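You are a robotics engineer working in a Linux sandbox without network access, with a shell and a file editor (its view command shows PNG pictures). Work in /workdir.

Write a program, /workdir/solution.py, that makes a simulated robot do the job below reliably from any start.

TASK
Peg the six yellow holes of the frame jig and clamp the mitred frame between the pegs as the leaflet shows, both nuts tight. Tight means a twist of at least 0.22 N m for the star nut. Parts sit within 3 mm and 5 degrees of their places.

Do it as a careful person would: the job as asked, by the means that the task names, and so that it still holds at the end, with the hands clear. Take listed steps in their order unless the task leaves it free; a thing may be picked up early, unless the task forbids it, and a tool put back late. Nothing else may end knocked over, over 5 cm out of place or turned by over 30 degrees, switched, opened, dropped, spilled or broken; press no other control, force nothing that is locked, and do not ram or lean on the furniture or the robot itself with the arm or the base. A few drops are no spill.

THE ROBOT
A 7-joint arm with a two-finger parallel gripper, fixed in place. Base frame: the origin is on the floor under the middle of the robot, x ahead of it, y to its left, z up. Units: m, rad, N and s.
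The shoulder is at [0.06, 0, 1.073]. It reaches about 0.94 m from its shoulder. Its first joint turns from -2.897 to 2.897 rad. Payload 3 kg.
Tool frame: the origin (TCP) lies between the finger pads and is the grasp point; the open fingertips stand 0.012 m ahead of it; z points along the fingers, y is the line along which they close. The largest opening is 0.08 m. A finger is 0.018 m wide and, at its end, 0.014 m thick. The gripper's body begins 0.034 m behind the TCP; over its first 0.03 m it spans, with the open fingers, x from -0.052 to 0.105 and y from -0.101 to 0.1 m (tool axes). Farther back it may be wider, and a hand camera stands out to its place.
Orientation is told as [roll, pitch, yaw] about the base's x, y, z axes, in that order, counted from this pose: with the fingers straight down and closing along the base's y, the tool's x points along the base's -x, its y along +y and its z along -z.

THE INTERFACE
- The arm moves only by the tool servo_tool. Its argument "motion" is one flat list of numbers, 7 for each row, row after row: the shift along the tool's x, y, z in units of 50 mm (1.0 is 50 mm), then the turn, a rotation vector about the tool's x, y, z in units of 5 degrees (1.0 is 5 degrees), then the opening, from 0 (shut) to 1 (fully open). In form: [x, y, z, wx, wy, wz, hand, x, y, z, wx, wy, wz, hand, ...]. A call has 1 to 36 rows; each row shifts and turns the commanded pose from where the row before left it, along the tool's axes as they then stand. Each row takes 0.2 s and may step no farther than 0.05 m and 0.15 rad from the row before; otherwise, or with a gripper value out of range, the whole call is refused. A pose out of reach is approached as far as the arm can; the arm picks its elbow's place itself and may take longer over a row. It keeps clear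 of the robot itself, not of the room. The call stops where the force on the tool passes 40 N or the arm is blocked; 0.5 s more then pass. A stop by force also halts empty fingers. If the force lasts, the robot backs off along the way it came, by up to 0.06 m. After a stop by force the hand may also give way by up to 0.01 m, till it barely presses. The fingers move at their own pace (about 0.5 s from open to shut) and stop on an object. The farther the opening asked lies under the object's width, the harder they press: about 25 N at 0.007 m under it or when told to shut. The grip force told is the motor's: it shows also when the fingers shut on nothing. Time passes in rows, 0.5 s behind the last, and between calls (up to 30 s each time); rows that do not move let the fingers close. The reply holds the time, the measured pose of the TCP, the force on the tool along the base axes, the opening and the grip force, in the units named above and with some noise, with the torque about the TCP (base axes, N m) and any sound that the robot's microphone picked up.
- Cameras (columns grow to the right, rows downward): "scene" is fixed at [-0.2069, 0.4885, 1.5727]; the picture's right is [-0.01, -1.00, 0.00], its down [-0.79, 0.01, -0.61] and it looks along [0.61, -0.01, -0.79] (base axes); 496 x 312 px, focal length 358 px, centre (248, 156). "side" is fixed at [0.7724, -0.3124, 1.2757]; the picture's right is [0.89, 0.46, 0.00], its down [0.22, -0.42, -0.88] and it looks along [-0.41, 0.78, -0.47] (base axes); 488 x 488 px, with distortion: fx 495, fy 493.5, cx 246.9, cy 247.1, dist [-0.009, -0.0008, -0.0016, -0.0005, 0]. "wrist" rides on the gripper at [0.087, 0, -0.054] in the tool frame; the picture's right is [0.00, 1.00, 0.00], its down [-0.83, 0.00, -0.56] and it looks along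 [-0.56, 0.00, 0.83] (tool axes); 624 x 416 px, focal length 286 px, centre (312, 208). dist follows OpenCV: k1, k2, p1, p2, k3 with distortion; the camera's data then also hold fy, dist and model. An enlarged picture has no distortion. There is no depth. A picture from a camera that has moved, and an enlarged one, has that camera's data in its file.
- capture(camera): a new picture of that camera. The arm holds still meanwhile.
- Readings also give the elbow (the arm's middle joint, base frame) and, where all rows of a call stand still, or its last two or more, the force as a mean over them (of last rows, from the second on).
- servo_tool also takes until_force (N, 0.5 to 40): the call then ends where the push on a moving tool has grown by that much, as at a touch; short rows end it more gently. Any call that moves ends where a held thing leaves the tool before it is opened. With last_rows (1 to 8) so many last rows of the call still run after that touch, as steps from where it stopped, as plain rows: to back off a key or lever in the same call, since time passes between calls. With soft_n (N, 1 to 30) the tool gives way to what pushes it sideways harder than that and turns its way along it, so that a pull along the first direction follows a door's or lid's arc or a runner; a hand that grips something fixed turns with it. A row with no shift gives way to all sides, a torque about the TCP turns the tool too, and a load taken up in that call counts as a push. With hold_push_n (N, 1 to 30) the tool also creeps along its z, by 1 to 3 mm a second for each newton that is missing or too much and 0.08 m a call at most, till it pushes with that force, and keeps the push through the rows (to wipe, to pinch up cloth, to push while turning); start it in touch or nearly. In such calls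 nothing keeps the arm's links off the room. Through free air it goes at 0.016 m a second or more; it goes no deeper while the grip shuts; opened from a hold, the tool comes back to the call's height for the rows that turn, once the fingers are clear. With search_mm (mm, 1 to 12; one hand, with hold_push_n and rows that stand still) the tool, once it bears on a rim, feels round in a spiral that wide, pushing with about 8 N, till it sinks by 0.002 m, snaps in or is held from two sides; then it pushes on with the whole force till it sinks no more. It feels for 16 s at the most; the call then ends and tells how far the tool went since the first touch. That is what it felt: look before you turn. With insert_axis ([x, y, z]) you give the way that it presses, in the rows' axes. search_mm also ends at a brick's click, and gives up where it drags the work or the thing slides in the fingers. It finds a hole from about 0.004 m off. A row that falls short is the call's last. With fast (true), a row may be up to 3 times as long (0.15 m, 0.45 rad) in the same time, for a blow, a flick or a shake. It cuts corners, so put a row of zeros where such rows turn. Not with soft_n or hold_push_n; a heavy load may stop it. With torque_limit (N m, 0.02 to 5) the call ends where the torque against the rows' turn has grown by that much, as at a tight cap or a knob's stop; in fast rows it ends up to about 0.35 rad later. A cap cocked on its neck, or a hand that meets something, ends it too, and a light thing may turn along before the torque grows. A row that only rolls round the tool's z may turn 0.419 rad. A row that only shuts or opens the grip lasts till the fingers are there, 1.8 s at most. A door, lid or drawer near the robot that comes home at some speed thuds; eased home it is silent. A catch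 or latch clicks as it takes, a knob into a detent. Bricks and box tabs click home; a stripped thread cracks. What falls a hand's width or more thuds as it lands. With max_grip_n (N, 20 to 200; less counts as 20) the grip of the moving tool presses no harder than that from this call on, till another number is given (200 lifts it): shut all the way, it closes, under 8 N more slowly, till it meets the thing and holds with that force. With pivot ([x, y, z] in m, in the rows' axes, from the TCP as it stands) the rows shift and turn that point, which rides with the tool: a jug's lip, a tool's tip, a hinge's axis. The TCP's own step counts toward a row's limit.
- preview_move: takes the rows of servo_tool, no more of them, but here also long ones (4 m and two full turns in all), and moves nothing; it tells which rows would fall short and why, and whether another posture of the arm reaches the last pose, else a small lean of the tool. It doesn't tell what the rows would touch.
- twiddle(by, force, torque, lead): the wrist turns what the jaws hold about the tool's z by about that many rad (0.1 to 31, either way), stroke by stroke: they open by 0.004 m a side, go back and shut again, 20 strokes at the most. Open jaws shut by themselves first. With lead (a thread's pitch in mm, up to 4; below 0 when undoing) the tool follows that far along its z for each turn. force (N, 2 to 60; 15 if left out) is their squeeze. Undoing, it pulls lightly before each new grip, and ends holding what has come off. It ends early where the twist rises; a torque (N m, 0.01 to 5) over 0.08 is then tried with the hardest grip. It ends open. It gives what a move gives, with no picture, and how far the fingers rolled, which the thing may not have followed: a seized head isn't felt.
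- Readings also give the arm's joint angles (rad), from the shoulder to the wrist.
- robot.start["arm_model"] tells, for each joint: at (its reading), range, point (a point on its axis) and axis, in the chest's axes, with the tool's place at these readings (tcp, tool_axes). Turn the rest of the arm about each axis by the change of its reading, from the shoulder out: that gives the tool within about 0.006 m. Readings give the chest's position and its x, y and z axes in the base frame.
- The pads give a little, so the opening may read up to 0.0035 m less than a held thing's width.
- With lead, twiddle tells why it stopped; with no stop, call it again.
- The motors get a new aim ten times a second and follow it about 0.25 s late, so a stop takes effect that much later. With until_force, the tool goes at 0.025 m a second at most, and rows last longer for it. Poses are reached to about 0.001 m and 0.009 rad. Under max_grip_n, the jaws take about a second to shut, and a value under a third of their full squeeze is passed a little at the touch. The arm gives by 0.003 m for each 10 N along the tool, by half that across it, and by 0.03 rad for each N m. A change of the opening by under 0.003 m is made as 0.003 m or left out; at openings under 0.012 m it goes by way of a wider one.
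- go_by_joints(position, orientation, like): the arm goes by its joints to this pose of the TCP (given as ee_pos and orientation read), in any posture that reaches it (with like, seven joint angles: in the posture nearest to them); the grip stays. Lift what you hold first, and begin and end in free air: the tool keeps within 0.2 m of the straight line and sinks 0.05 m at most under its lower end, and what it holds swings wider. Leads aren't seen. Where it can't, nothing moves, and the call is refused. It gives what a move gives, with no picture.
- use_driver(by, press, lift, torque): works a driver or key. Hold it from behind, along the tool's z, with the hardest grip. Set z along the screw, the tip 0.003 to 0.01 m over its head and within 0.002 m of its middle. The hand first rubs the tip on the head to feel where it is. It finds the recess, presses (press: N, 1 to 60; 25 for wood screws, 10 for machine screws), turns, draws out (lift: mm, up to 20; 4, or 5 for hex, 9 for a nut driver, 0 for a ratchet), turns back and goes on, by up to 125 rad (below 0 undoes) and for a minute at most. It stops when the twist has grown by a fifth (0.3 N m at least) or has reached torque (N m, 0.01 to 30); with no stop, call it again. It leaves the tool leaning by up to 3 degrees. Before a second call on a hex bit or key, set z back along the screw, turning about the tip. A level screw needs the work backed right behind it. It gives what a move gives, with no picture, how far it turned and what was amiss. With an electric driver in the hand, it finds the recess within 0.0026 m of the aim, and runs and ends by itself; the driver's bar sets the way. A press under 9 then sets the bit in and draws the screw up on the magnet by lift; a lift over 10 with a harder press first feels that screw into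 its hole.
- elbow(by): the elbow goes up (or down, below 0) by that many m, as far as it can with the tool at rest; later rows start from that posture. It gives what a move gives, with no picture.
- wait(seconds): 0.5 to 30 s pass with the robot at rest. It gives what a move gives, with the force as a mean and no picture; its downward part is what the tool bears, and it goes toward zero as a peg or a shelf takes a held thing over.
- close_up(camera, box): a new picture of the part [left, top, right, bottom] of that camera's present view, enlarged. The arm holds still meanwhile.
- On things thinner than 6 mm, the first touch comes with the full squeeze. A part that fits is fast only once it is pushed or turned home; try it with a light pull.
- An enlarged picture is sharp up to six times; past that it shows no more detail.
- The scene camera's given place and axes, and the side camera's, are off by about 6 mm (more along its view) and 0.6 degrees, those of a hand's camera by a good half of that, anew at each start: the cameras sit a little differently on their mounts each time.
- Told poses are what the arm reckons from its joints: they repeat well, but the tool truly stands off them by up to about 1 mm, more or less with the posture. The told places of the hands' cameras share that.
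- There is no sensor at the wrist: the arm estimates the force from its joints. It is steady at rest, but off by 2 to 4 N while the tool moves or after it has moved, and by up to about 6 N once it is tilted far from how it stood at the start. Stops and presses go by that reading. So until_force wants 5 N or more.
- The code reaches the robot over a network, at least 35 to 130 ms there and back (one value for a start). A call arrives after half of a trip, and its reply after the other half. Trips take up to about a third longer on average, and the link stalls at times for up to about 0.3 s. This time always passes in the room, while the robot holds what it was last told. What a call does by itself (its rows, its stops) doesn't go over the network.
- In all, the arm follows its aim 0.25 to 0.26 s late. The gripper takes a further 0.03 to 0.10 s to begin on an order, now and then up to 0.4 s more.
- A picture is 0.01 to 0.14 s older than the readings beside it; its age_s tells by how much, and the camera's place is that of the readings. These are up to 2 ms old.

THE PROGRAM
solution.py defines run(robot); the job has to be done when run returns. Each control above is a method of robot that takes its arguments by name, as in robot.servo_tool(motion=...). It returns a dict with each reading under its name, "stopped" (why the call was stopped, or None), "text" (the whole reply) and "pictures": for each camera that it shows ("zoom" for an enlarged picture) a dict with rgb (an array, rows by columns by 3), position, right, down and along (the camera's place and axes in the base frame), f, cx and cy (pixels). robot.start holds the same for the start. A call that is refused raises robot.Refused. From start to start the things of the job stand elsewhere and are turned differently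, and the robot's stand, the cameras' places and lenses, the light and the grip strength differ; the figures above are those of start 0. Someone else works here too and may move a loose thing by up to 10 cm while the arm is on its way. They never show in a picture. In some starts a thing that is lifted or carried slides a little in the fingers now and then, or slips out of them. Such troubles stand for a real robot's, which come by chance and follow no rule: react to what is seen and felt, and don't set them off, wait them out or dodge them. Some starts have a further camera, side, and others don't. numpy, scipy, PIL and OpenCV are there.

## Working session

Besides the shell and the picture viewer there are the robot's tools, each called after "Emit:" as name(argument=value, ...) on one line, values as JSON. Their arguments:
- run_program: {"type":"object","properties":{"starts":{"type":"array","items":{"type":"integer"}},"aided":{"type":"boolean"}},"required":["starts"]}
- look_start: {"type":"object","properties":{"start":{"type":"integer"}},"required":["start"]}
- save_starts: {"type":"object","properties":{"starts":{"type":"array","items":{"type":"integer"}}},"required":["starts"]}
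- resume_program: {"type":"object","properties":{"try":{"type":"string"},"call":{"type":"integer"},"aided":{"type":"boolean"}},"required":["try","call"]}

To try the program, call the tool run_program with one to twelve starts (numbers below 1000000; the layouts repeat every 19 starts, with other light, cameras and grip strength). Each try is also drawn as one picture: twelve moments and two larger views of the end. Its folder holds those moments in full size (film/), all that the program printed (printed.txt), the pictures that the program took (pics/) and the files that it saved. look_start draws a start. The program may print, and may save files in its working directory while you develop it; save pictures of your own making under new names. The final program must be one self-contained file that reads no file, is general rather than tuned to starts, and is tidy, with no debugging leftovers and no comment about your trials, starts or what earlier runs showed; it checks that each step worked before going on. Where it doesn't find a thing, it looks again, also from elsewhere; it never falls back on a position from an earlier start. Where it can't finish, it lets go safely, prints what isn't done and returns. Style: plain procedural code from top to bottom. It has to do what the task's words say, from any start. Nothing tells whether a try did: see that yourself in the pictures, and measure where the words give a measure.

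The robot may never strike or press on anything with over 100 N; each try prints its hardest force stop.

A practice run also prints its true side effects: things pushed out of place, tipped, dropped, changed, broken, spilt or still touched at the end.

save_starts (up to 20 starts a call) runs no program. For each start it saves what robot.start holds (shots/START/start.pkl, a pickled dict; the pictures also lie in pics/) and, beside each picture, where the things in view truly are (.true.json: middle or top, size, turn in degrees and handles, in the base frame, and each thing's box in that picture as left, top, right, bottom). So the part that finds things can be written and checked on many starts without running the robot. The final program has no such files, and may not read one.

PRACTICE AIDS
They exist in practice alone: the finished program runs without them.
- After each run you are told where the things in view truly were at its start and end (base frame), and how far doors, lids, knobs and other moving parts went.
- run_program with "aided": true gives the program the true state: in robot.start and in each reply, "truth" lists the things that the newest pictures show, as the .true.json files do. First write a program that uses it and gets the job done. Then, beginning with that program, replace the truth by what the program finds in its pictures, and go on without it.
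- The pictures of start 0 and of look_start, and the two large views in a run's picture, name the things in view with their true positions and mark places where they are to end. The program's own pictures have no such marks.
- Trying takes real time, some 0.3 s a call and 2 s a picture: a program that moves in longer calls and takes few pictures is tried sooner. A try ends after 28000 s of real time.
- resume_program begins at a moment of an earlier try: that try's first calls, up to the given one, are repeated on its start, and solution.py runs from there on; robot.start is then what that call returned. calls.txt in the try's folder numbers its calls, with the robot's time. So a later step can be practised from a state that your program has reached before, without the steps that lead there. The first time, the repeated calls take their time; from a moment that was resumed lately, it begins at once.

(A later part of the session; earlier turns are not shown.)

```bash
cd /workdir && cat src/a_head.py src/b_geom.py src/c_move.py src/d_cam.py
```

```text
"""Peg the frame jig, lay the mitred frame between the pegs and clamp it with two bridges.

Lengths are in metres. A pose is [x, y, z, roll, pitch, yaw] of the TCP in the base frame.
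"""
import contextlib
import heapq
import itertools
import math

import cv2
import numpy as np
from scipy import ndimage
from scipy.spatial.transform import Rotation

# The jig, in its own frame: origin in the middle of the plate's top, x along its long side.
PLATE_HALF = np.array([0.125, 0.100])
PLATE_HEIGHT = 0.040
YELLOW_HOLES = np.array([[-0.05, 0.075], [0.05, 0.075], [-0.1, 0.025],
                         [0.1, -0.025], [-0.05, -0.075], [0.05, -0.075]])
PLAIN_HOLES = np.array([[x, y] for x in (-0.1, -0.05, 0.0, 0.05, 0.1)
                        for y in (-0.075, -0.025, 0.025, 0.075)
                        if np.abs(YELLOW_HOLES - [x, y]).sum(1).min() > 0.01])
RING_RADIUS = 0.0165
HOLE_RADIUS = 0.0083
STUDS = np.array([[-0.04, 0.0], [0.04, 0.0]])
STUD_HEIGHT = 0.0496
RACK_FLOOR = 0.006
RACK_HEIGHT = 0.024
LEAFLET_SLOPE = 2.0
LOW_THINGS = 0.028

# The mean red, green and blue of a picture of the bench in white light, relative to one another.
USUAL_TINT = np.array([1.1, 1.0, 0.9])

# The map of the bench, in the jig's frame.
MAP_LOW = np.array([-0.56, -0.32])
MAP_HIGH = np.array([0.56, 0.40])
PART_RANGE = 0.5
CELL = 0.002
FINE_CELL = 0.001

# The hand.
FINGERS_DOWN = np.diag([-1.0, 1.0, -1.0])
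CAMERA_PLACE = np.array([0.0867, 0.0, -0.0531])
CAMERA_ALONG = np.array([-0.5623, 0.0, 0.8269])
FULL_OPENING = 0.08
REACH_MARGIN = 0.011
TURN_MARGIN = 0.2
ELBOW_LEAN = 0.19
WOUND_UP = 1.3
HOVER = 0.05
RELEASE_PLAY = 0.006
DRAG_OPENING = 0.03

# How each kind of part is held: the TCP's depth under its top, and how far off its middle and how
# slanted a grip may be when the part goes to its seat.
GRIP_DEPTH = {"peg": 0.013, "long tube": 0.003, "short tube": 0.001, "bridge": 0.001, "nut": 0.006}
SEATING_SHIFT = {"peg": 0, "long tube": 0.021, "short tube": 0.025, "bridge": 0.021, "nut": 0}
SEATING_PITCH = {"peg": 0.4, "long tube": 0.4, "short tube": 0.25, "bridge": 0.55, "nut": 0}

ROUND = ("peg", "nut")
PITCHES = (0, -0.12, 0.12, -0.25, 0.25, -0.4, 0.4, 0.55, 0.7, 0.8, 0.9)
LOWEST_PITCH = -0.42
ROLLS = np.linspace(0, 1.25, 6)
STAND_RADIUS = 0.31

# Forces, and the nuts' thread.
TOUCH = 8
PRESS = 14
NUT_TWIST = 0.4
THREAD_PITCH_MM = 1.25
THREAD_RUN = 0.0076
LEAST_ROLL = 22

# The survey: places in the jig's frame, with the camera's distance, its turn and its greatest pitch.
SURVEY = [(0, 0, 0.30, 0, 0.35), (0.22, -0.06, 0.36, 0, 0.35), (0.36, 0, 0.38, 0, 0.35), (0.25, 0.15, 0.34, 0, 0.05),
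          (0, 0.15, 0.34, 0, 0.05), (-0.28, 0.15, 0.34, 0, 0.05), (-0.39, 0, 0.38, 0, 0.35),
          (-0.25, -0.06, 0.36, 0, 0.35), (-0.05, 0, 0.30, -1.3, 0.15), (0.05, 0, 0.30, 1.5, 0.15)]

# Merits of a sighting: of a part on the bench, and of one that may lie anywhere.
SURE = 0.85
LIKELY = 0.69
CLEAR = 0.74
FAINT = 0.42

# So many steps may pass without another part being seated.
PATIENCE = 30

arm = {}
world = {}


class Trouble(Exception):
    """A step that did not work."""


# ---------------------------------------------------------------- geometry

def wrap(angle, period=2 * math.pi):
    return (angle + period / 2) % period - period / 2


def turned(vector):
    return cv2.Rodrigues(np.array(vector, float))[0]


def frame(position, rotation=np.eye(3)):
    matrix = np.eye(4)
    matrix[:3, :3] = rotation
    matrix[:3, 3] = position
    return matrix


def level_frame(x, y, z, yaw):
    return frame([x, y, z], turned([0, 0, yaw]))


def nudge(step):
    return frame(step[:3], turned(step[3:]))


def inverse(matrix):
    return frame(-matrix[:3, :3].T @ matrix[:3, 3], matrix[:3, :3].T)


def apply(matrix, points):
    return np.asarray(points) @ matrix[:3, :3].T + matrix[:3, 3]


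def heading(matrix):
    return math.atan2(matrix[1, 0], matrix[0, 0])


def tool_frame(pose):
    return frame(pose[:3], turned([0, 0, pose[5]]) @ turned([0, pose[4], 0]) @ turned([pose[3], 0, 0]) @ FINGERS_DOWN)


def tool_pose(matrix, near_yaw=None):
    """The pose of a tool frame, its yaw unwrapped to the middle of the wrist's range or to near_yaw."""
    axes = matrix[:3, :3] @ FINGERS_DOWN
    pose = np.array([*matrix[:3, 3], math.atan2(axes[2, 1], axes[2, 2]), -math.asin(np.clip(axes[2, 0], -1, 1)), heading(axes)])
    if near_yaw is None:
        near_yaw = azimuth(pose) - np.mean(arm["roll_range"])
    pose[5] = near_yaw + wrap(pose[5] - near_yaw)
    return pose


def at_height(pose, z):
    return np.array([pose[0], pose[1], z, *pose[3:]])


def raised(pose, by):
    return at_height(pose, pose[2] + by)


def azimuth(point):
    return math.atan2(point[1] - arm["shoulder"][1], point[0] - arm["shoulder"][0])


def unit(vectors):
    return vectors / np.maximum(np.linalg.norm(vectors, axis=-1, keepdims=True), 1e-12)


# ---------------------------------------------------------------- moving the arm

def meet_robot(robot):
    start = robot.start
    model = start["arm_model"]
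    points = np.array(model["point"])
    tcp, tool_z = np.array(model["tcp"]), np.array(model["tool_axes"])[2]
    wrist_to_tcp, forearm = tcp - points[5], points[5] - points[3]
    arm.clear()
    world.clear()
    world.update(knocks=[], doubts=[], checked=None)
    arm.update(
        robot=robot, hand=start["opening"], held=None, mount=np.eye(4), roll_range=model["range"][6],
        shoulder=np.array(start["chest position"]) + points[0] @ np.array(start["chest axes"]),
        upper_arm=np.linalg.norm(points[3] - points[1]), forearm=np.linalg.norm(forearm),
        kink=math.acos(unit(forearm) @ model["axis"][4]),
        hand_length=wrist_to_tcp @ tool_z, wrist_offset=np.linalg.norm(np.cross(wrist_to_tcp, tool_z)))
    note(start)
    arm["aim"] = arm["pose"].copy()


def note(reply):
    pose = np.r_[reply["ee_pos"], reply["orientation"]]
    about = azimuth(pose) - reply["joint angles"][6]
    pose[5] = about + wrap(pose[5] - about)
    arm.update(reply=reply, pose=pose, opening=reply["opening"])
    return reply


def spare_reach(pose):
    """How much farther the arm could stretch at this pose."""
    tool_z = tool_frame(pose)[:3, 2]
    wrist = pose[:3] - arm["hand_length"] * tool_z - arm["shoulder"]
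    along = wrist @ tool_z
    return arm["upper_arm"] + arm["forearm"] - math.hypot(along, math.sqrt(wrist @ wrist - along ** 2) - arm["wrist_offset"])


def spare_bend(pose):
    """How well the wrist stays bent at this pose. Where it comes straight, as near the robot, it may turn over."""
    tool_z, upper, fore = tool_frame(pose)[:3, 2], arm["upper_arm"], arm["forearm"]
    wrist = pose[:3] - arm["hand_length"] * tool_z
    level = turned([0, 0, -azimuth(wrist)])
    (out, _, up), (ahead, aside, down) = level @ (wrist - arm["shoulder"]), level @ tool_z
    slope = math.atan2(down, ahead)
    out, up = out + arm["wrist_offset"] * math.sin(slope), up - arm["wrist_offset"] * math.cos(slope)
    span = math.hypot(out, up)
    fold = math.acos(np.clip((span ** 2 + fore ** 2 - upper ** 2) / (2 * span * fore), -1, 1))
    return math.atan2(up, out) - fold - arm["kink"] - slope - abs(aside)


def spare_roll(pose):
    """How far the last joint would stand from its nearer limit at this pose."""
    joint = azimuth(pose) - pose[5]
    return min(joint - arm["roll_range"][0], arm["roll_range"][1] - joint)


def reachable(pose):
    return spare_reach(pose) > REACH_MARGIN and spare_roll(pose) > TURN_MARGIN


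def rows_between(start, goal, step):
    count = max(1, math.ceil(max(np.linalg.norm(goal[:3] - start[:3]) / step,
                                 np.linalg.norm(goal[3:] - start[3:]) / 0.13)))
    frames = [tool_frame(start + (goal - start) * k / count) for k in range(count + 1)]
    rows = []
    for before, after in zip(frames, frames[1:]):
        change = inverse(before) @ after
        turn = np.degrees(Rotation.from_matrix(change[:3, :3]).as_rotvec())
        rows.append([*(change[:3, 3] / 0.05), *(turn / 5), arm["hand"] / FULL_OPENING])
    return rows


def move(*goals, hand=None, step=0.045, rest=0, pressing=False, **options):
    """Go through the poses in straight lines. Tells whether the last one was reached."""
    if hand is not None:
        arm["hand"] = float(np.clip(hand, 0, FULL_OPENING))
    path = [arm["aim"], *[np.array(goal, float) for goal in goals]]
    rows = [row for a, b in zip(path, path[1:]) for row in rows_between(a, b, step)]
    rows += [[0] * 6 + [arm["hand"] / FULL_OPENING]] * rest
    for first in range(0, len(rows), 36):
        motion = [float(value) for row in rows[first:first + 36] for value in row]
        reply = note(arm["robot"].servo_tool(motion=motion, **options))
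        if reply["stopped"] or "out of reach" in reply["text"]:
            arm["aim"] = aim_after_stop(path)
            return False
    error = arm["pose"] - path[-1]
    astray = np.linalg.norm(error[:3]) > 0.004 or np.linalg.norm(error[3:]) > 0.03
    arm["aim"] = path[-1] + (0 if pressing else 1 if astray else 0.25) * error
    return pressing or not astray


def aim_after_stop(path):
    """After a stop the commanded pose lies on the way, beside the tool."""
    for start, goal in zip(path, path[1:]):
        way = goal - start
        share = (arm["pose"] - start)[:3] @ way[:3] / (way[:3] @ way[:3] + 1e-12)
        error = arm["pose"] - start - share * way
        if -0.1 < share < 1.1 and np.linalg.norm(error[:3]) < 0.003 and np.linalg.norm(error[3:]) < 0.02:
            return start + share * way
    return arm["pose"].copy()


def set_fingers(opening):
    move(hand=opening, rest=1, pressing=True)


# ---------------------------------------------------------------- pictures

def view_of(picture, on_hand):
    """A picture without distortion, with its camera as a frame (x right, y down, z along)."""
    rgb, f = np.ascontiguousarray(picture["rgb"]), float(picture["f"])
    centre = np.array([picture["cx"], picture["cy"]], float) - 0.5
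    if picture.get("dist") is not None and picture.get("model", "radial") == "radial":
        lens = np.array([[f, 0, centre[0]], [0, picture.get("fy", f), centre[1]], [0, 0, 1]])
        plain = np.array([[f, 0, centre[0]], [0, f, centre[1]], [0, 0, 1]])
        rgb = cv2.undistort(rgb, lens, np.array(picture["dist"], float), None, plain)
    axes = Rotation.from_matrix(np.array([picture[k] for k in ("right", "down", "along")]).T).as_matrix()
    told = frame(picture["position"], axes)
    return dict(rgb=rgb, f=f, centre=centre, told=told, on_hand=on_hand, opening=arm["opening"],
                camera=told @ arm["mount"] if on_hand else told, tool=tool_frame(arm["pose"]))


def capture(camera="wrist"):
    return view_of(arm["robot"].capture(camera=camera)["pictures"][camera], camera == "wrist")


def project(view, points):
    local = apply(inverse(view["camera"]), points)
    return local[..., :2] / np.maximum(local[..., 2:], 1e-3) * view["f"] + view["centre"]


def on_plane(view, pixels, z):
    """Where the rays through these pixels meet the level plane at height z."""
    pixels = np.asarray(pixels, float)
    rays = np.concatenate([(pixels - view["centre"]) / view["f"], np.ones(pixels.shape[:-1] + (1,))], -1)
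    rays = rays @ view["camera"][:3, :3].T
    origin = view["camera"][:3, 3]
    return origin + rays * (z - origin[2]) / np.minimum(rays[..., 2:], -1e-3)


def sample(image, pixels, outside=0):
    """Bilinear samples of an image at an array of pixels of any shape."""
    flat = np.clip(pixels.reshape(-1, 2), -1e4, 1e4).astype(np.float32)
    padded = np.concatenate([flat, np.zeros((-len(flat) % 512 + 512, 2), np.float32)]).reshape(-1, 512, 2)
    values = cv2.remap(image, padded, None, cv2.INTER_LINEAR, borderValue=(outside,) * 4)
    return values.reshape(-1, *image.shape[2:])[:len(flat)].reshape(pixels.shape[:-1] + image.shape[2:])


def viewpoint(target, distance, yaw, pitches):
    """The first reachable pose, by these pitches, from which the hand camera looks at the target."""
    for pitch in pitches:
        axes = tool_frame([0, 0, 0, 0, pitch, yaw])[:3, :3]
        pose = tool_pose(frame(target - axes @ (CAMERA_ALONG * distance + CAMERA_PLACE), axes))
        if reachable(pose):
            return pose
    return None


def ring_centres(view):
    """Pixels in the middle of yellow blobs that have a dark hole, whatever the colour of the light."""
    cast = view["rgb"].mean((0, 1)) / USUAL_TINT
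    red, green, blue = np.float32(view["rgb"] * cast.mean() / cast).transpose(2, 0, 1)
    yellow = cv2.GaussianBlur((np.minimum(red, 1.25 * green) - blue) / (np.maximum(red, green) + 25), (0, 0), 0.6)
    found = []
    for level in np.arange(0.55, 0.1, -0.06):
        outlines, tree = cv2.findContours((yellow > level).astype(np.uint8), cv2.RETR_CCOMP, cv2.CHAIN_APPROX_NONE)
        for outline, links in zip(outlines, tree[0] if outlines else []):
            if links[3] >= 0 or links[2] < 0 or not 12 <= len(outline) <= 400:
                continue
            centre, size, _ = cv2.fitEllipse(outline)
            oval = abs(cv2.contourArea(outline) / (math.pi / 4 * size[0] * size[1] + 1e-6) - 1) < 0.12
            middle = np.array([centre])
            if oval and sample(red, middle)[0] < 0.65 * sample(red, outline[:, 0]).mean() \
                    and all(np.hypot(*(middle[0] - other)) > 3 for other in found):
                found.append(middle[0])
    return np.array(found).reshape(-1, 2)


def jig_from_rings(view):
    """The jig's frame from the pattern of its yellow rings, with the number of rings that agree."""
    eye = view["camera"][:3, 3]
    depth = eye[2] - (arm["shoulder"][2] - 0.3)
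    spots = (on_plane(view, ring_centres(view), eye[2] - depth) - eye)[:, :2] @ [1, 1j]
    pattern = YELLOW_HOLES @ [1, 1j]
    best, best_score = (None, 0), 0
    for (a, b), (i, j) in itertools.product(itertools.combinations(spots[:40], 2),
                                            itertools.permutations(range(6), 2)):
        factor = (b - a) / (pattern[j] - pattern[i])
        if not 0.6 < abs(factor) < 1.6:
            continue
        apart = np.abs((a + (pattern - pattern[i]) * factor)[:, None] - spots)
        agree = apart.min(1) < 0.009
        score = agree.sum() - apart.min(1)[agree].sum() * 10
        if agree.sum() >= 4 and score > best_score:
            factor, middle = np.linalg.lstsq(np.c_[pattern[agree], np.ones(agree.sum())],
                                             spots[apart.argmin(1)[agree]], rcond=None)[0]
            origin = eye + np.array([middle.real, middle.imag, -depth]) / abs(factor)
            facing = azimuth(origin) - math.pi / 2
            best = level_frame(*origin, facing + wrap(np.angle(factor) - facing, math.pi)), agree.sum()
            best_score = score
    return best
```

```bash
cd /workdir && cat src/e_fit.py src/f_shape.py
```

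```text
# ---------------------------------------------------------------- fitting shapes to pictures
# An edge sample is a row of eight: its point, its direction, its side and how much it counts.
# The side is 1 if the picture is brighter on the edge's left, -1 if darker, 0 if that is not known.

def line_edges(a, b, side=0, spacing=0.002):
    a, b = np.asarray(a, float), np.asarray(b, float)
    count = max(1, round(np.linalg.norm(b - a) / spacing))
    return np.c_[a + (b - a) * (np.arange(count)[:, None] + 0.5) / count, np.tile([*unit(b - a), side, 1], (count, 1))]


def circle(radius, z=0.0, count=16, centre=(0, 0)):
    angles = np.arange(count) * 2 * math.pi / count
    return np.c_[centre[0] + radius * np.cos(angles), centre[1] + radius * np.sin(angles), np.full(count, z)]


def circle_edges(radius, z, side, count=36, centre=(0, 0)):
    outward = circle(1, 0, count)
    return np.c_[circle(radius, z, count, centre), -outward[:, 1], outward[:, 0], outward[:, 2], np.tile([side, 1], (count, 1))]


def box_corners(x, y, z):
    return np.array(list(itertools.product(x, y, z)), float)


def box_surface(x, y, z, spacing=0.005):
    """Points on a box's sides and on its face of highest z."""
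    axes = [np.linspace(*ends, math.ceil((ends[1] - ends[0]) / spacing) + 1) for ends in (x, y, z)]
    points = np.array(list(itertools.product(*axes)))
    return points[np.isin(points[:, 0], x) | np.isin(points[:, 1], y) | (points[:, 2] == z[1])]


def finger_solids(tool, opening):
    half = opening / 2
    tip = box_corners((-0.0095, 0.0095), (half, half + 0.016), (0.01,))
    root = box_corners((-0.011, 0.011), (half, half + 0.028), (-0.022, -0.04))
    return [apply(tool, np.r_[tip, root] * [1, side, 1]) for side in (1, -1)]


def covered(view, solids, margin=3):
    """The mask of the picture that the fingers and these convex solids cover."""
    mask = np.zeros(view["rgb"].shape[:2], np.uint8)
    if view["on_hand"]:
        solids = [*solids, *finger_solids(view["tool"], view["opening"] - 0.002)]
    for solid in solids:
        ahead = apply(inverse(view["camera"]), solid)[:, 2] > 0.004
        if ahead.sum() >= 3:
            pixels = np.clip(project(view, solid[ahead]), -3000, 3000)
            cv2.fillConvexPoly(mask, cv2.convexHull(pixels.round().astype(np.int32)), 1)
    mask[[0, -1]] = mask[:, [0, -1]] = 1
    return cv2.dilate(mask, cv2.getStructuringElement(cv2.MORPH_ELLIPSE, (2 * margin + 1,) * 2))


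def edge_image(view):
    """Brightness and two colour channels, in linear light, where blur does not shift an edge."""
    if "edges" not in view:
        red, green, blue = (view["rgb"].astype(np.float32).transpose(2, 0, 1) / 255) ** 2.2
        view["edges"] = np.dstack([(red + green + blue) / 3, red - blue, 2 * green - red - blue])
    return view["edges"]


def trace(view, matrix, edges, hidden, reach):
    """Look across each visible edge sample for the edge in the picture."""
    pixels = project(view, apply(matrix, edges[:, :3]))
    keep = sample(hidden, pixels, 1) == 0
    edges, pixels = edges[keep], pixels[keep]
    along = unit(project(view, apply(matrix, edges[:, :3] + 1e-4 * edges[:, 3:6])) - pixels)
    left = np.c_[along[:, 1], -along[:, 0]]
    offsets = np.arange(-reach - 2, reach + 2.1, 0.5)
    grid = pixels[:, None] + offsets[:, None] * left[:, None]
    profile = sum(sample(edge_image(view), grid + k * along[:, None]) for k in (-1, 0, 1)) / 3
    slope = ndimage.gaussian_filter1d(profile, 1.3, axis=1, order=1) / (profile[..., :1].mean(1, keepdims=True) + 0.02)
    strength = np.linalg.norm(slope, axis=2)
    signed = (slope[..., 0] + 0.5 * slope[..., 1]) * edges[:, 6:7]
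    strength = np.where(edges[:, 6:7] == 0, strength, np.maximum(signed, 0))
    strength[sample(hidden, grid, 1) > 0] = 0
    before, middle, after = strength[:, 3:-5], strength[:, 4:-4], strength[:, 5:-3]
    peaks = np.where((middle > before) & (middle >= after), middle, 0)
    best = (np.sqrt(peaks) * np.exp(-0.7 * (offsets[4:-4] / reach) ** 2)).argmax(1)
    peak = np.arange(len(best)), best
    bend = np.minimum(before[peak] - 2 * middle[peak] + after[peak], -1e-6)
    shift = offsets[4:-4][best] + 0.5 * np.clip(0.5 * (before[peak] - after[peak]) / bend, -0.5, 0.5)
    return dict(view=view, points=edges[:, :3], target=pixels + shift[:, None] * left, left=left, count=edges[:, 7].sum(),
                weight=np.clip((peaks[peak] - 0.012) / 0.04, 0, 1) * edges[:, 7])


def misses(traced, matrix, camera=None):
    view = traced["view"] if camera is None else dict(traced["view"], camera=camera)
    return ((project(view, apply(matrix, traced["points"])) - traced["target"]) * traced["left"]).sum(1)


def solve(residuals, weight, spread, start, scale):
    """Robust Gauss-Newton for parameters that are expected within the given spread of zero."""
    values, spread = start.copy(), np.asarray(spread, float)
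    for _ in range(4):
        now = residuals(values)
        slopes = np.array([(residuals(values + 1e-5 * step) - now) / 1e-5 for step in np.eye(len(values))])
        trust = weight / (1 + (now / scale) ** 2) ** 1.5 / scale ** 2
        normal = (slopes * trust) @ slopes.T + np.diag(spread ** -2)
        values = values - np.linalg.solve(normal, (slopes * trust) @ now + values / spread ** 2)
    return values


def fit_shape(views, matrix, edges, spread, reaches, solids=()):
    """Move a shape till its edges lie on those in the pictures.

    Gives its frame, the share of its visible edge that the pictures bear out, and the number of visible samples.
    """
    hidden = [covered(view, solids) for view in views]
    step = np.zeros(6)
    for reach in reaches:
        now = matrix @ nudge(step)
        traces = [trace(view, now, edges(view, now), mask, reach) for view, mask in zip(views, hidden)]
        weight = np.concatenate([traced["weight"] for traced in traces])
        count = sum(traced["count"] for traced in traces)
        if count < 4:
            return matrix, 0.0, count

        def residuals(values):
            moved = matrix @ nudge(values)
            return np.concatenate([misses(traced, moved) for traced in traces])

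        step = solve(residuals, weight, spread, step, max(0.7, reach / 3))
    return matrix @ nudge(step), weight[np.abs(residuals(step)) < 1].sum() / count, count


def jig_edges(*_):
    rings = [circle_edges(RING_RADIUS, 0, 1, 48, hole) for hole in YELLOW_HOLES]
    holes = [circle_edges(HOLE_RADIUS, -0.001, -1, 20, hole) for hole in PLAIN_HOLES]
    return np.concatenate(rings + holes)


def stud_solids(jig):
    return [apply(jig, np.r_[circle(0.0045, 0, 8, stud), circle(0.0045, STUD_HEIGHT, 8, stud)]) for stud in STUDS]


def jig_traces(views, jig):
    """The jig's edges in those of the views that show it clearly, near this rough frame."""
    seen = []
    for view in views:
        guess, rings = jig_from_rings(view)
        if rings >= 4 and np.linalg.norm(guess[:3, 3] - jig[:3, 3]) < 0.06:
            guess = guess @ nudge([0, 0, 0, 0, 0, math.pi * (abs(wrap(heading(guess) - heading(jig))) > 1.5)])
            solids = stud_solids(guess)
            fitted, support, _ = fit_shape([view], guess, jig_edges, [0.01] * 3 + [0.02] * 3, (5, 3, 2), solids)
            if support > 0.5:
                seen.append(trace(view, fitted, jig_edges(), covered(view, solids), 2))
    return seen


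def calibrate(seen, jig):
    """The jig's frame and the hand camera's true seat on its mount, from the edges of the empty jig in several views."""
    def frames(values):
        return jig @ nudge([*values[:3], 0, 0, values[3]]), nudge(values[4:])

    def residuals(values):
        moved, mount = frames(values)
        return np.concatenate([misses(traced, moved, traced["view"]["told"] @ mount) for traced in seen])

    values, weight = np.zeros(10), np.concatenate([traced["weight"] for traced in seen])
    for scale in (30, 8, 2, 1):
        values = solve(residuals, weight * min(scale, 10) ** 2, [0.1] * 4 + [0.005, 0.005, 0.008] + [0.008] * 3, values, scale)
    return frames(values)


# ---------------------------------------------------------------- the parts' shapes
# A shape is a few convex solids, and marks: edges on its faces, each with the way that its face looks.
# A tube is known by its marks alone, the other parts by their outline too.

def polygon_edges(corners, side=0):
    return np.concatenate([line_edges(a, b, side) for a, b in zip(corners, np.roll(corners, -1, 0))])


def tube_shape(length):
    def corner(end, y, z):
        return [end * (length / 2 - 0.01 - y), y, z]

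    ring = (-1, -1), (1, -1), (1, 1), (-1, 1)
    marks = []
    for sign in (-1, 1):
        marks += [([0, 0, sign], polygon_edges([corner(end, 0.0095 * y, 0.0098 * sign) for end, y in ring])),
                  ([0, sign, 0], polygon_edges([corner(end, 0.0098 * sign, 0.0095 * z) for end, z in ring])),
                  ([0.7 * sign, 0.7, 0], polygon_edges([corner(sign, 0.008 * y, 0.008 * z * sign) for y, z in ring], -1)[::2])]
    points = box_surface((-length / 2, length / 2), (-0.01, 0.01), (-0.01, 0.01))
    points[:, 0] *= 1 - (0.02 + 2 * points[:, 1]) / length
    return dict(solids=[np.array([corner(end, 0.01 * y, 0.01 * z) for end in (-1, 1) for y, z in ring])], marks=marks,
                points=points, width=0.020, height=0.020, length=length, span=length / 2 - 0.026, colour="grey", count=2)


def bridge_shape():
    marks = [([0, 0, z], circle_edges(0.0048, 0.008 * z, -1, 24)) for z in (-1, 1)]
    marks += [([0, 0, z], line_edges([0.058 * end, -0.011, 0.008 * z], [0.058 * end, 0.011, 0.008 * z], spacing=0.001))
              for end in (-1, 1) for z in (-1, 1)]
    extent = (-0.058, 0.058), (-0.011, 0.011), (-0.008, 0.008)
    return dict(solids=[box_corners(*extent)], marks=marks, points=box_surface(*extent),
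                width=0.022, height=0.016, length=0.116, span=0.044, colour="orange", count=2)


def peg_shape():
    body = np.r_[circle(0.0125, -0.008, 24), circle(0.0125, 0.018, 24), circle(0.01, 0.026, 24)]
    shank = np.r_[circle(0.0079, -0.008, 24), circle(0.0079, -0.024, 24), circle(0.0065, -0.026, 24)]
    marks = [([0, 0, 1], circle_edges(0.01, 0.026, 0)), ([0, 0, -1], circle_edges(0.0065, -0.026, 0, 24))]
    return dict(solids=[body, shank], marks=marks, points=np.r_[body, shank],
                width=0.025, height=0.052, length=0.025, span=0, colour="grey", count=6)


def nut_shape():
    def lobes(z, inset):
        radius = 0.016 - inset + 0.001 * np.cos(np.arange(36) * math.pi / 3)
        return circle(1, z, 36) * np.c_[radius, radius, np.ones(36)]

    head = np.r_[lobes(-0.003, 0), lobes(0.0095, 0), lobes(0.011, 0.0015)]
    hub = np.r_[circle(0.01, -0.003, 24), circle(0.01, -0.011, 24)]
    marks = [([0, 0, 1], circle_edges(0.0044, 0.011, -1, 18)), ([0, 0, -1], circle_edges(0.01, -0.011, 0))]
    return dict(solids=[head, hub], marks=marks, points=np.r_[head, hub],
                width=0.031, height=0.022, length=0.034, span=0, colour="grey", count=2)


SHAPES = {"peg": peg_shape(), "long tube": tube_shape(0.174), "short tube": tube_shape(0.124),
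          "bridge": bridge_shape(), "nut": nut_shape()}


def solids_of(kind, matrix):
    return [apply(matrix, solid) for solid in SHAPES[kind]["solids"]]


def edges_of(kind):
    """The function that gives the edge samples of this kind of part in a view."""
    def visible(view, matrix):
        shape = SHAPES[kind]
        eye = apply(inverse(matrix), view["camera"][:3, 3])
        edges = [mark for normal, mark in shape["marks"] if unit(eye - mark[:, :3].mean(0)) @ normal > 0.25]
        if "tube" in kind and edges:
            return np.concatenate(edges)
        pixels = [project(view, solid).astype(np.float32) for solid in solids_of(kind, matrix)]
        rings = [cv2.convexHull(corners, returnPoints=False).ravel() for corners in pixels]
        spacing = 2.5 * np.linalg.norm(eye) / view["f"]
        for index, (solid, ring) in enumerate(zip(shape["solids"], rings)):
            outline = np.concatenate([line_edges(solid[a], solid[b], 0, spacing) for a, b in zip(ring, np.roll(ring, 1))])
            for other in set(range(len(rings))) - {index}:
                inside = [cv2.pointPolygonTest(pixels[other][rings[other]], (float(u), float(v)), True) > -1.5
                          for u, v in project(view, apply(matrix, outline[:, :3]))]
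                outline = outline[~np.array(inside, bool)]
            edges.append(outline)
        return np.concatenate(edges)
    return visible


def fit_part(views, kind, matrix, about, spread, reaches, solids=(), lengthwise=1.0, in_sight=None):
    """Fit a part that may move from its frame by this spread along and round the axes of the frame about.

    The edges that run along the part count by the factor lengthwise; in_sight tells which points a view can show.
    """
    own = inverse(about) @ matrix

    def edges(view, now):
        samples = edges_of(kind)(view, now @ own)
        samples[np.abs(samples[:, 3]) > 0.999, 7] = lengthwise
        if in_sight:
            samples[:, 7] *= in_sight(view, apply(now @ own, samples[:, :3]))
        return np.c_[apply(own, samples[:, :3]), samples[:, 3:6] @ own[:3, :3].T, samples[:, 6:]]

    fitted, support, samples = fit_shape(views, about, edges, spread, reaches, solids)
    return fitted @ own, support, samples


def jig_solids(jig):
    plate = box_corners(PLATE_HALF[0] * np.array([-1, 1]), PLATE_HALF[1] * np.array([-1, 1]), (-PLATE_HEIGHT, 0))
    feet = box_corners((-0.149, 0.149), (-0.012, 0.012), (-PLATE_HEIGHT, 0.007 - PLATE_HEIGHT))
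    return [apply(jig, plate), apply(jig, feet), *stud_solids(jig)]
```

```bash
cd /workdir && cat src/g_find.py; ls runs/049_start37 | head -20
```

```text
# ---------------------------------------------------------------- finding the parts
# A part is a dict: its kind, its frame, the seat that it has been put in, if any, and whether it has
# gone astray, so that it may rest on other things and in any way.

def cells():
    """The middles of the map's cells in the jig's frame, at the height of the plate's top."""
    x, y = np.meshgrid(*[np.arange(low, high, CELL) for low, high in zip(MAP_LOW, MAP_HIGH)])
    return np.dstack([x, y, 0 * x])


def to_map(points):
    return (apply(inverse(world["jig"]), points)[..., :2] - MAP_LOW) / CELL


def fill(image, pixels, value=1):
    cv2.fillConvexPoly(image, cv2.convexHull(np.clip(pixels * 8, -30000, 30000).round().astype(np.int32)), value, shift=3)
    return image


def grown(mask, radius):
    return cv2.dilate(mask, cv2.getStructuringElement(cv2.MORPH_ELLIPSE, (2 * round(radius) + 1,) * 2))


def tints(view):
    """Red against blue, green against both, and brightness, all as logarithms."""
    if "tints" not in view:
        red, green, blue = np.log(cv2.GaussianBlur(view["rgb"].astype(np.float32), (0, 0), 0.9) + 4).transpose(2, 0, 1)
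        view["tints"] = np.dstack([red - blue, 2 * green - red - blue, (red + green + blue) / 3])
    return view["tints"]


def learn_wood(views):
    """The bench's colour, from the band round the jig."""
    grid = cells()
    gap = (np.abs(grid[..., :2]) - PLATE_HALF).max(2)
    band = apply(world["jig"], grid[(gap > 0.02) & (gap < 0.1)] - [0, 0, PLATE_HEIGHT])
    seen = [sample(tints(view), project(view, band))[sample(covered(view, []), project(view, band), 1) == 0] for view in views]
    world["wood"] = np.median(np.concatenate(seen), 0).astype(np.float32)


def colour_map(view, colour):
    """How surely each pixel is grey, or orange, and not the wood of the bench.

    Seen from low down the wood has a broad grey sheen; "plain grey" is what stands out from that too.
    """
    if colour not in view:
        warmth, green, _ = (tints(view) - world["wood"]).transpose(2, 0, 1)
        sheen = cv2.morphologyEx(cv2.GaussianBlur(-warmth, (0, 0), 4), cv2.MORPH_OPEN, np.ones((75, 75), np.uint8))
        view["grey"] = np.clip((-warmth - 0.13) / 0.2, 0, 1)
        view["plain grey"] = np.clip((-warmth - np.clip(sheen, 0, 0.2) - 0.13) / 0.2, 0, 1)
        view["orange"] = np.clip(((warmth - green) / 2 - 0.17) / 0.14, 0, 1)
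    return view[colour]


def rack_solids():
    return [world["rack"]] if "rack" in world else []


def known_solids(without=None):
    parts = [solid for part in world["parts"] if part is not without and part["frame"] is not None
             for solid in solids_of(part["kind"], part["frame"])]
    return jig_solids(world["jig"]) + parts


def top_of(kind, matrix):
    corners = np.concatenate(solids_of(kind, matrix))
    return corners[corners[:, 2] > corners[:, 2].max() - 0.004]


def likeness(views, kind, matrix, solids):
    """How well the top has the part's colour and the surroundings have not, and how many views saw it."""
    scores, weights = [], []
    for view in views:
        blank = np.zeros(view["rgb"].shape[:2], np.uint8)
        scale = view["f"] / np.linalg.norm(matrix[:3, 3] - view["camera"][:3, 3])
        top, whole = fill(blank.copy(), project(view, top_of(kind, matrix))), blank.copy()
        for solid in solids_of(kind, matrix):
            fill(whole, project(view, solid))
        top = cv2.erode(top, np.ones((3, 3), np.uint8)) > 0
        inside = top & (covered(view, [s for s in solids if s[:, 2].max() > matrix[2, 3] + 0.004], 2) == 0)
        around = (grown(whole, 1 + 0.005 * scale) > grown(whole, 1 + 0.001 * scale)) & (covered(view, solids, 2) == 0)
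        if "bench" in world:
            ground = on_plane(view, np.argwhere(around)[:, ::-1], world["jig"][2, 3] - PLATE_HEIGHT)
            around[around] = sample(world["bench"], to_map(ground)) > 0
        if inside.sum() > 15 and around.sum() > 15:
            colour = colour_map(view, SHAPES[kind]["colour"])
            other = np.maximum(colour_map(view, "plain grey"), colour_map(view, "orange") * (kind == "bridge"))
            scores.append(colour[inside].mean() - 2 * other[around].mean())
            weights.append(min(1, inside.sum() / (scale ** 2 * SHAPES[kind]["length"] * 0.014)))
    if not scores:
        return 0.0, 0.0
    return float(np.average(scores, weights=weights * np.exp(2 * np.array(scores)))), sum(weights)


def resting_frame(kind, rotation, floor=0.0):
    """A part so turned that rests this high over the bench, as a frame over the origin of the jig's plate."""
    return frame([0, 0, floor - PLATE_HEIGHT - (SHAPES[kind]["points"] @ rotation[2]).min()], rotation)


def resting_frames(kind, toppled):
    """The ways in which a part can rest: as it is laid out, and if toppled also as it can fall."""
    quarter = math.pi / 2
    falls = {"peg": [[0, 0, 0], [0, quarter, 0], [math.pi, 0, 0]], "bridge": [[quarter, 0, 0]],
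             "nut": [[quarter, 0, 0], [1.01, 0, 0], [math.pi, 0, 0]]}.get(kind, [[quarter, 0, 0], [-quarter, 0, 0]])
    return [resting_frame(kind, np.eye(3), RACK_FLOOR * (kind == "peg")),
            *[resting_frame(kind, turned(turn)) for turn in falls if toppled]]


def candidates(views, kind, rest, solids):
    """Frames at which a level map of the part's colour matches the outline of its top, the best first."""
    top = top_of(kind, rest)
    points = apply(world["jig"], cells() + [0, 0, top[:, 2].max()])
    fused = np.full(points.shape[:2], 2, np.float32)
    for view in views:
        colour = np.where(covered(view, solids, 1), 2, colour_map(view, SHAPES[kind]["colour"])).astype(np.float32)
        fused = np.minimum(fused, sample(colour, project(view, points), 2))
    fused[fused > 1.01] = 0
    if "clutter" in world:
        fused[(world["clutter"] > 0.015) | (grown(world["bench"], 8) == 0)] *= 0.4
    size = round(max(SHAPES[kind]["length"], SHAPES[kind]["height"]) / 2 / CELL) + 14
    round_top = kind in ROUND and abs(rest[2, 2]) > 0.9
    best, best_yaw = np.full(fused.shape, -1, np.float32), np.zeros(fused.shape)
    for yaw in [0] if round_top else np.radians(np.arange(0, 360, 4)):
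        turn, blank = level_frame(0, 0, 0, yaw), np.zeros((2 * size + 1,) * 2, np.uint8)
        inside = fill(blank.copy(), apply(turn, top)[:, :2] / CELL + size)
        whole = fill(blank, np.concatenate(solids_of(kind, turn @ rest))[:, :2] / CELL + size)
        around = grown(whole, 5) - grown(whole, 1)
        match = cv2.filter2D(fused, -1, (inside / inside.sum() - 1.5 * around / around.sum()).astype(np.float32),
                             borderType=cv2.BORDER_CONSTANT)
        best_yaw[match > best] = yaw
        best = np.maximum(best, match)
    peaks = np.argwhere((best == ndimage.maximum_filter(best, 11)) & (best > 0.4) & (np.abs(cells()[..., 0]) < PART_RANGE))
    return [world["jig"] @ level_frame(*(MAP_LOW + CELL * np.array(cell[::-1])), 0, best_yaw[cell]) @ rest
            for cell in sorted(map(tuple, peaks), key=lambda cell: -best[cell])]


def higher(solids, matrix):
    return [solid for solid in solids if solid[:, 2].max() > matrix[2, 3]]


def fit_resting(views, kind, matrix, solids, reaches):
    """Fit a part that rests on something level: it can only slide and turn."""
    spin = 1e-6 if kind == "peg" and abs(matrix[2, 2]) > 0.9 else 0.3
    return fit_part(views, kind, matrix, frame(matrix[:3, 3]), [0.005, 0.005, 0.0002, 1e-6, 1e-6, spin], reaches,
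                    higher(solids, matrix))


def views_of(views, matrix):
    """The views that show this place."""
    return [view for view in views if sample(covered(view, []), project(view, matrix[None, :3, 3]), 1)[0] == 0]


def overlap(one, other):
    outlines = [cv2.convexHull(np.concatenate(solids_of(part["kind"], part["frame"]))[:, :2].astype(np.float32) * 1000)
                for part in (one, other)]
    return cv2.intersectConvexConvex(*outlines)[0] > 0.2 * min(map(cv2.contourArea, outlines))


def missing(kind):
    return SHAPES[kind]["count"] - sum(part["kind"] == kind for part in world["parts"])


def twins(kind, rest):
    """The turns on the bench that the outline of a part's top does not tell apart."""
    if kind in ROUND and abs(rest[2, 2]) > 0.9:
        return (0, 0.35, 0.7) if kind == "nut" else (0,)
    return (0,) if kind == "bridge" else (0, math.pi)


def end_support(views, kind, matrix, solids):
    """How well the views bear out the ends of a long part, or None if they do not show them."""
    _, support, samples = fit_part(views, kind, matrix, matrix, [1e-6] * 6, (2,), solids, 0)
    return support if samples > 8 else None


def judge(views, kind, guess, solids, reaches=(4, 2)):
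    """Fit a resting part from a guess. Gives how well the views bear it out, from 0 to 1, and its frame."""
    matrix, support, _ = fit_resting(views, kind, guess, solids, reaches)
    score, seen = likeness(views, kind, matrix, solids)
    if score < 0.3 or seen < 0.5:
        return 0.0, matrix
    ends = support if kind in ROUND else end_support(views, kind, matrix, higher(solids, matrix)) or 0
    return float(2 * score + support + ends) / 4, matrix


def can_rest(kind, matrix):
    """Tells whether a part can rest here: on the bench, within the arm's reach and clear of the jig's plate."""
    outline = apply(inverse(world["jig"]) @ matrix, SHAPES[kind]["points"])[:, :2]
    in_reach = np.linalg.norm((matrix[:3, 3] - arm["shoulder"])[:2]) < arm["upper_arm"] + arm["forearm"] + arm["hand_length"]
    on_bench = "bench" not in world or sample(world["bench"], to_map(matrix[:3, 3] + circle(0.004))).all()
    return in_reach and on_bench and (np.abs(outline) - PLATE_HALF).max(1).min() > -0.006


def distrust(matrix):
    """What a sighting loses in merit because earlier ones at its place came to nothing."""
    return 0.06 * sum(np.linalg.norm(place - matrix[:3, 3]) < 0.015 for place in world["doubts"])


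def sightings(views, kind, rest, solids, taken):
    """Parts of a kind that seem to rest so, each with its merit. Places where the taken ones lie are passed over."""
    found = []
    for guess in candidates(views, kind, rest, solids):
        sure = [part for merit, part in found if merit > SURE]
        if len(sure) >= missing(kind) or len(found) >= missing(kind) + 8:
            break
        near = views_of(views, guess)
        if near and can_rest(kind, guess) and not any(overlap(dict(kind=kind, frame=guess), part) for part in taken + sure):
            merit, matrix = max((judge(near, kind, frame(guess[:3, 3], turned([0, 0, turn]) @ guess[:3, :3]), solids)
                                 for turn in twins(kind, rest)), key=lambda fit: fit[0])
            found.append((merit - distrust(matrix), dict(kind=kind, frame=matrix, seat=None, astray=False)))
    return found


def find_parts(views, least, toppled):
    """Add to the known parts the missing ones that these views bear out at least so well."""
    for kinds in (["peg"], ["bridge"], ["long tube", "short tube"], ["nut"]):
        solids, found = known_solids(), []
        for kind in filter(missing, kinds):
            taken = [part for merit, part in found if merit > SURE]
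            for rest in resting_frames(kind, toppled):
                found += sightings(views, kind, rest, solids, taken)
        for merit, part in sorted(found, key=lambda entry: -entry[0]):
            if merit > least and missing(part["kind"]) and not any(overlap(part, other) for other in world["parts"]):
                world["parts"].append(part)
calls.txt
film
film.png
log.txt
pics
printed.txt
solution.py
states.pkl
views.pkl
```

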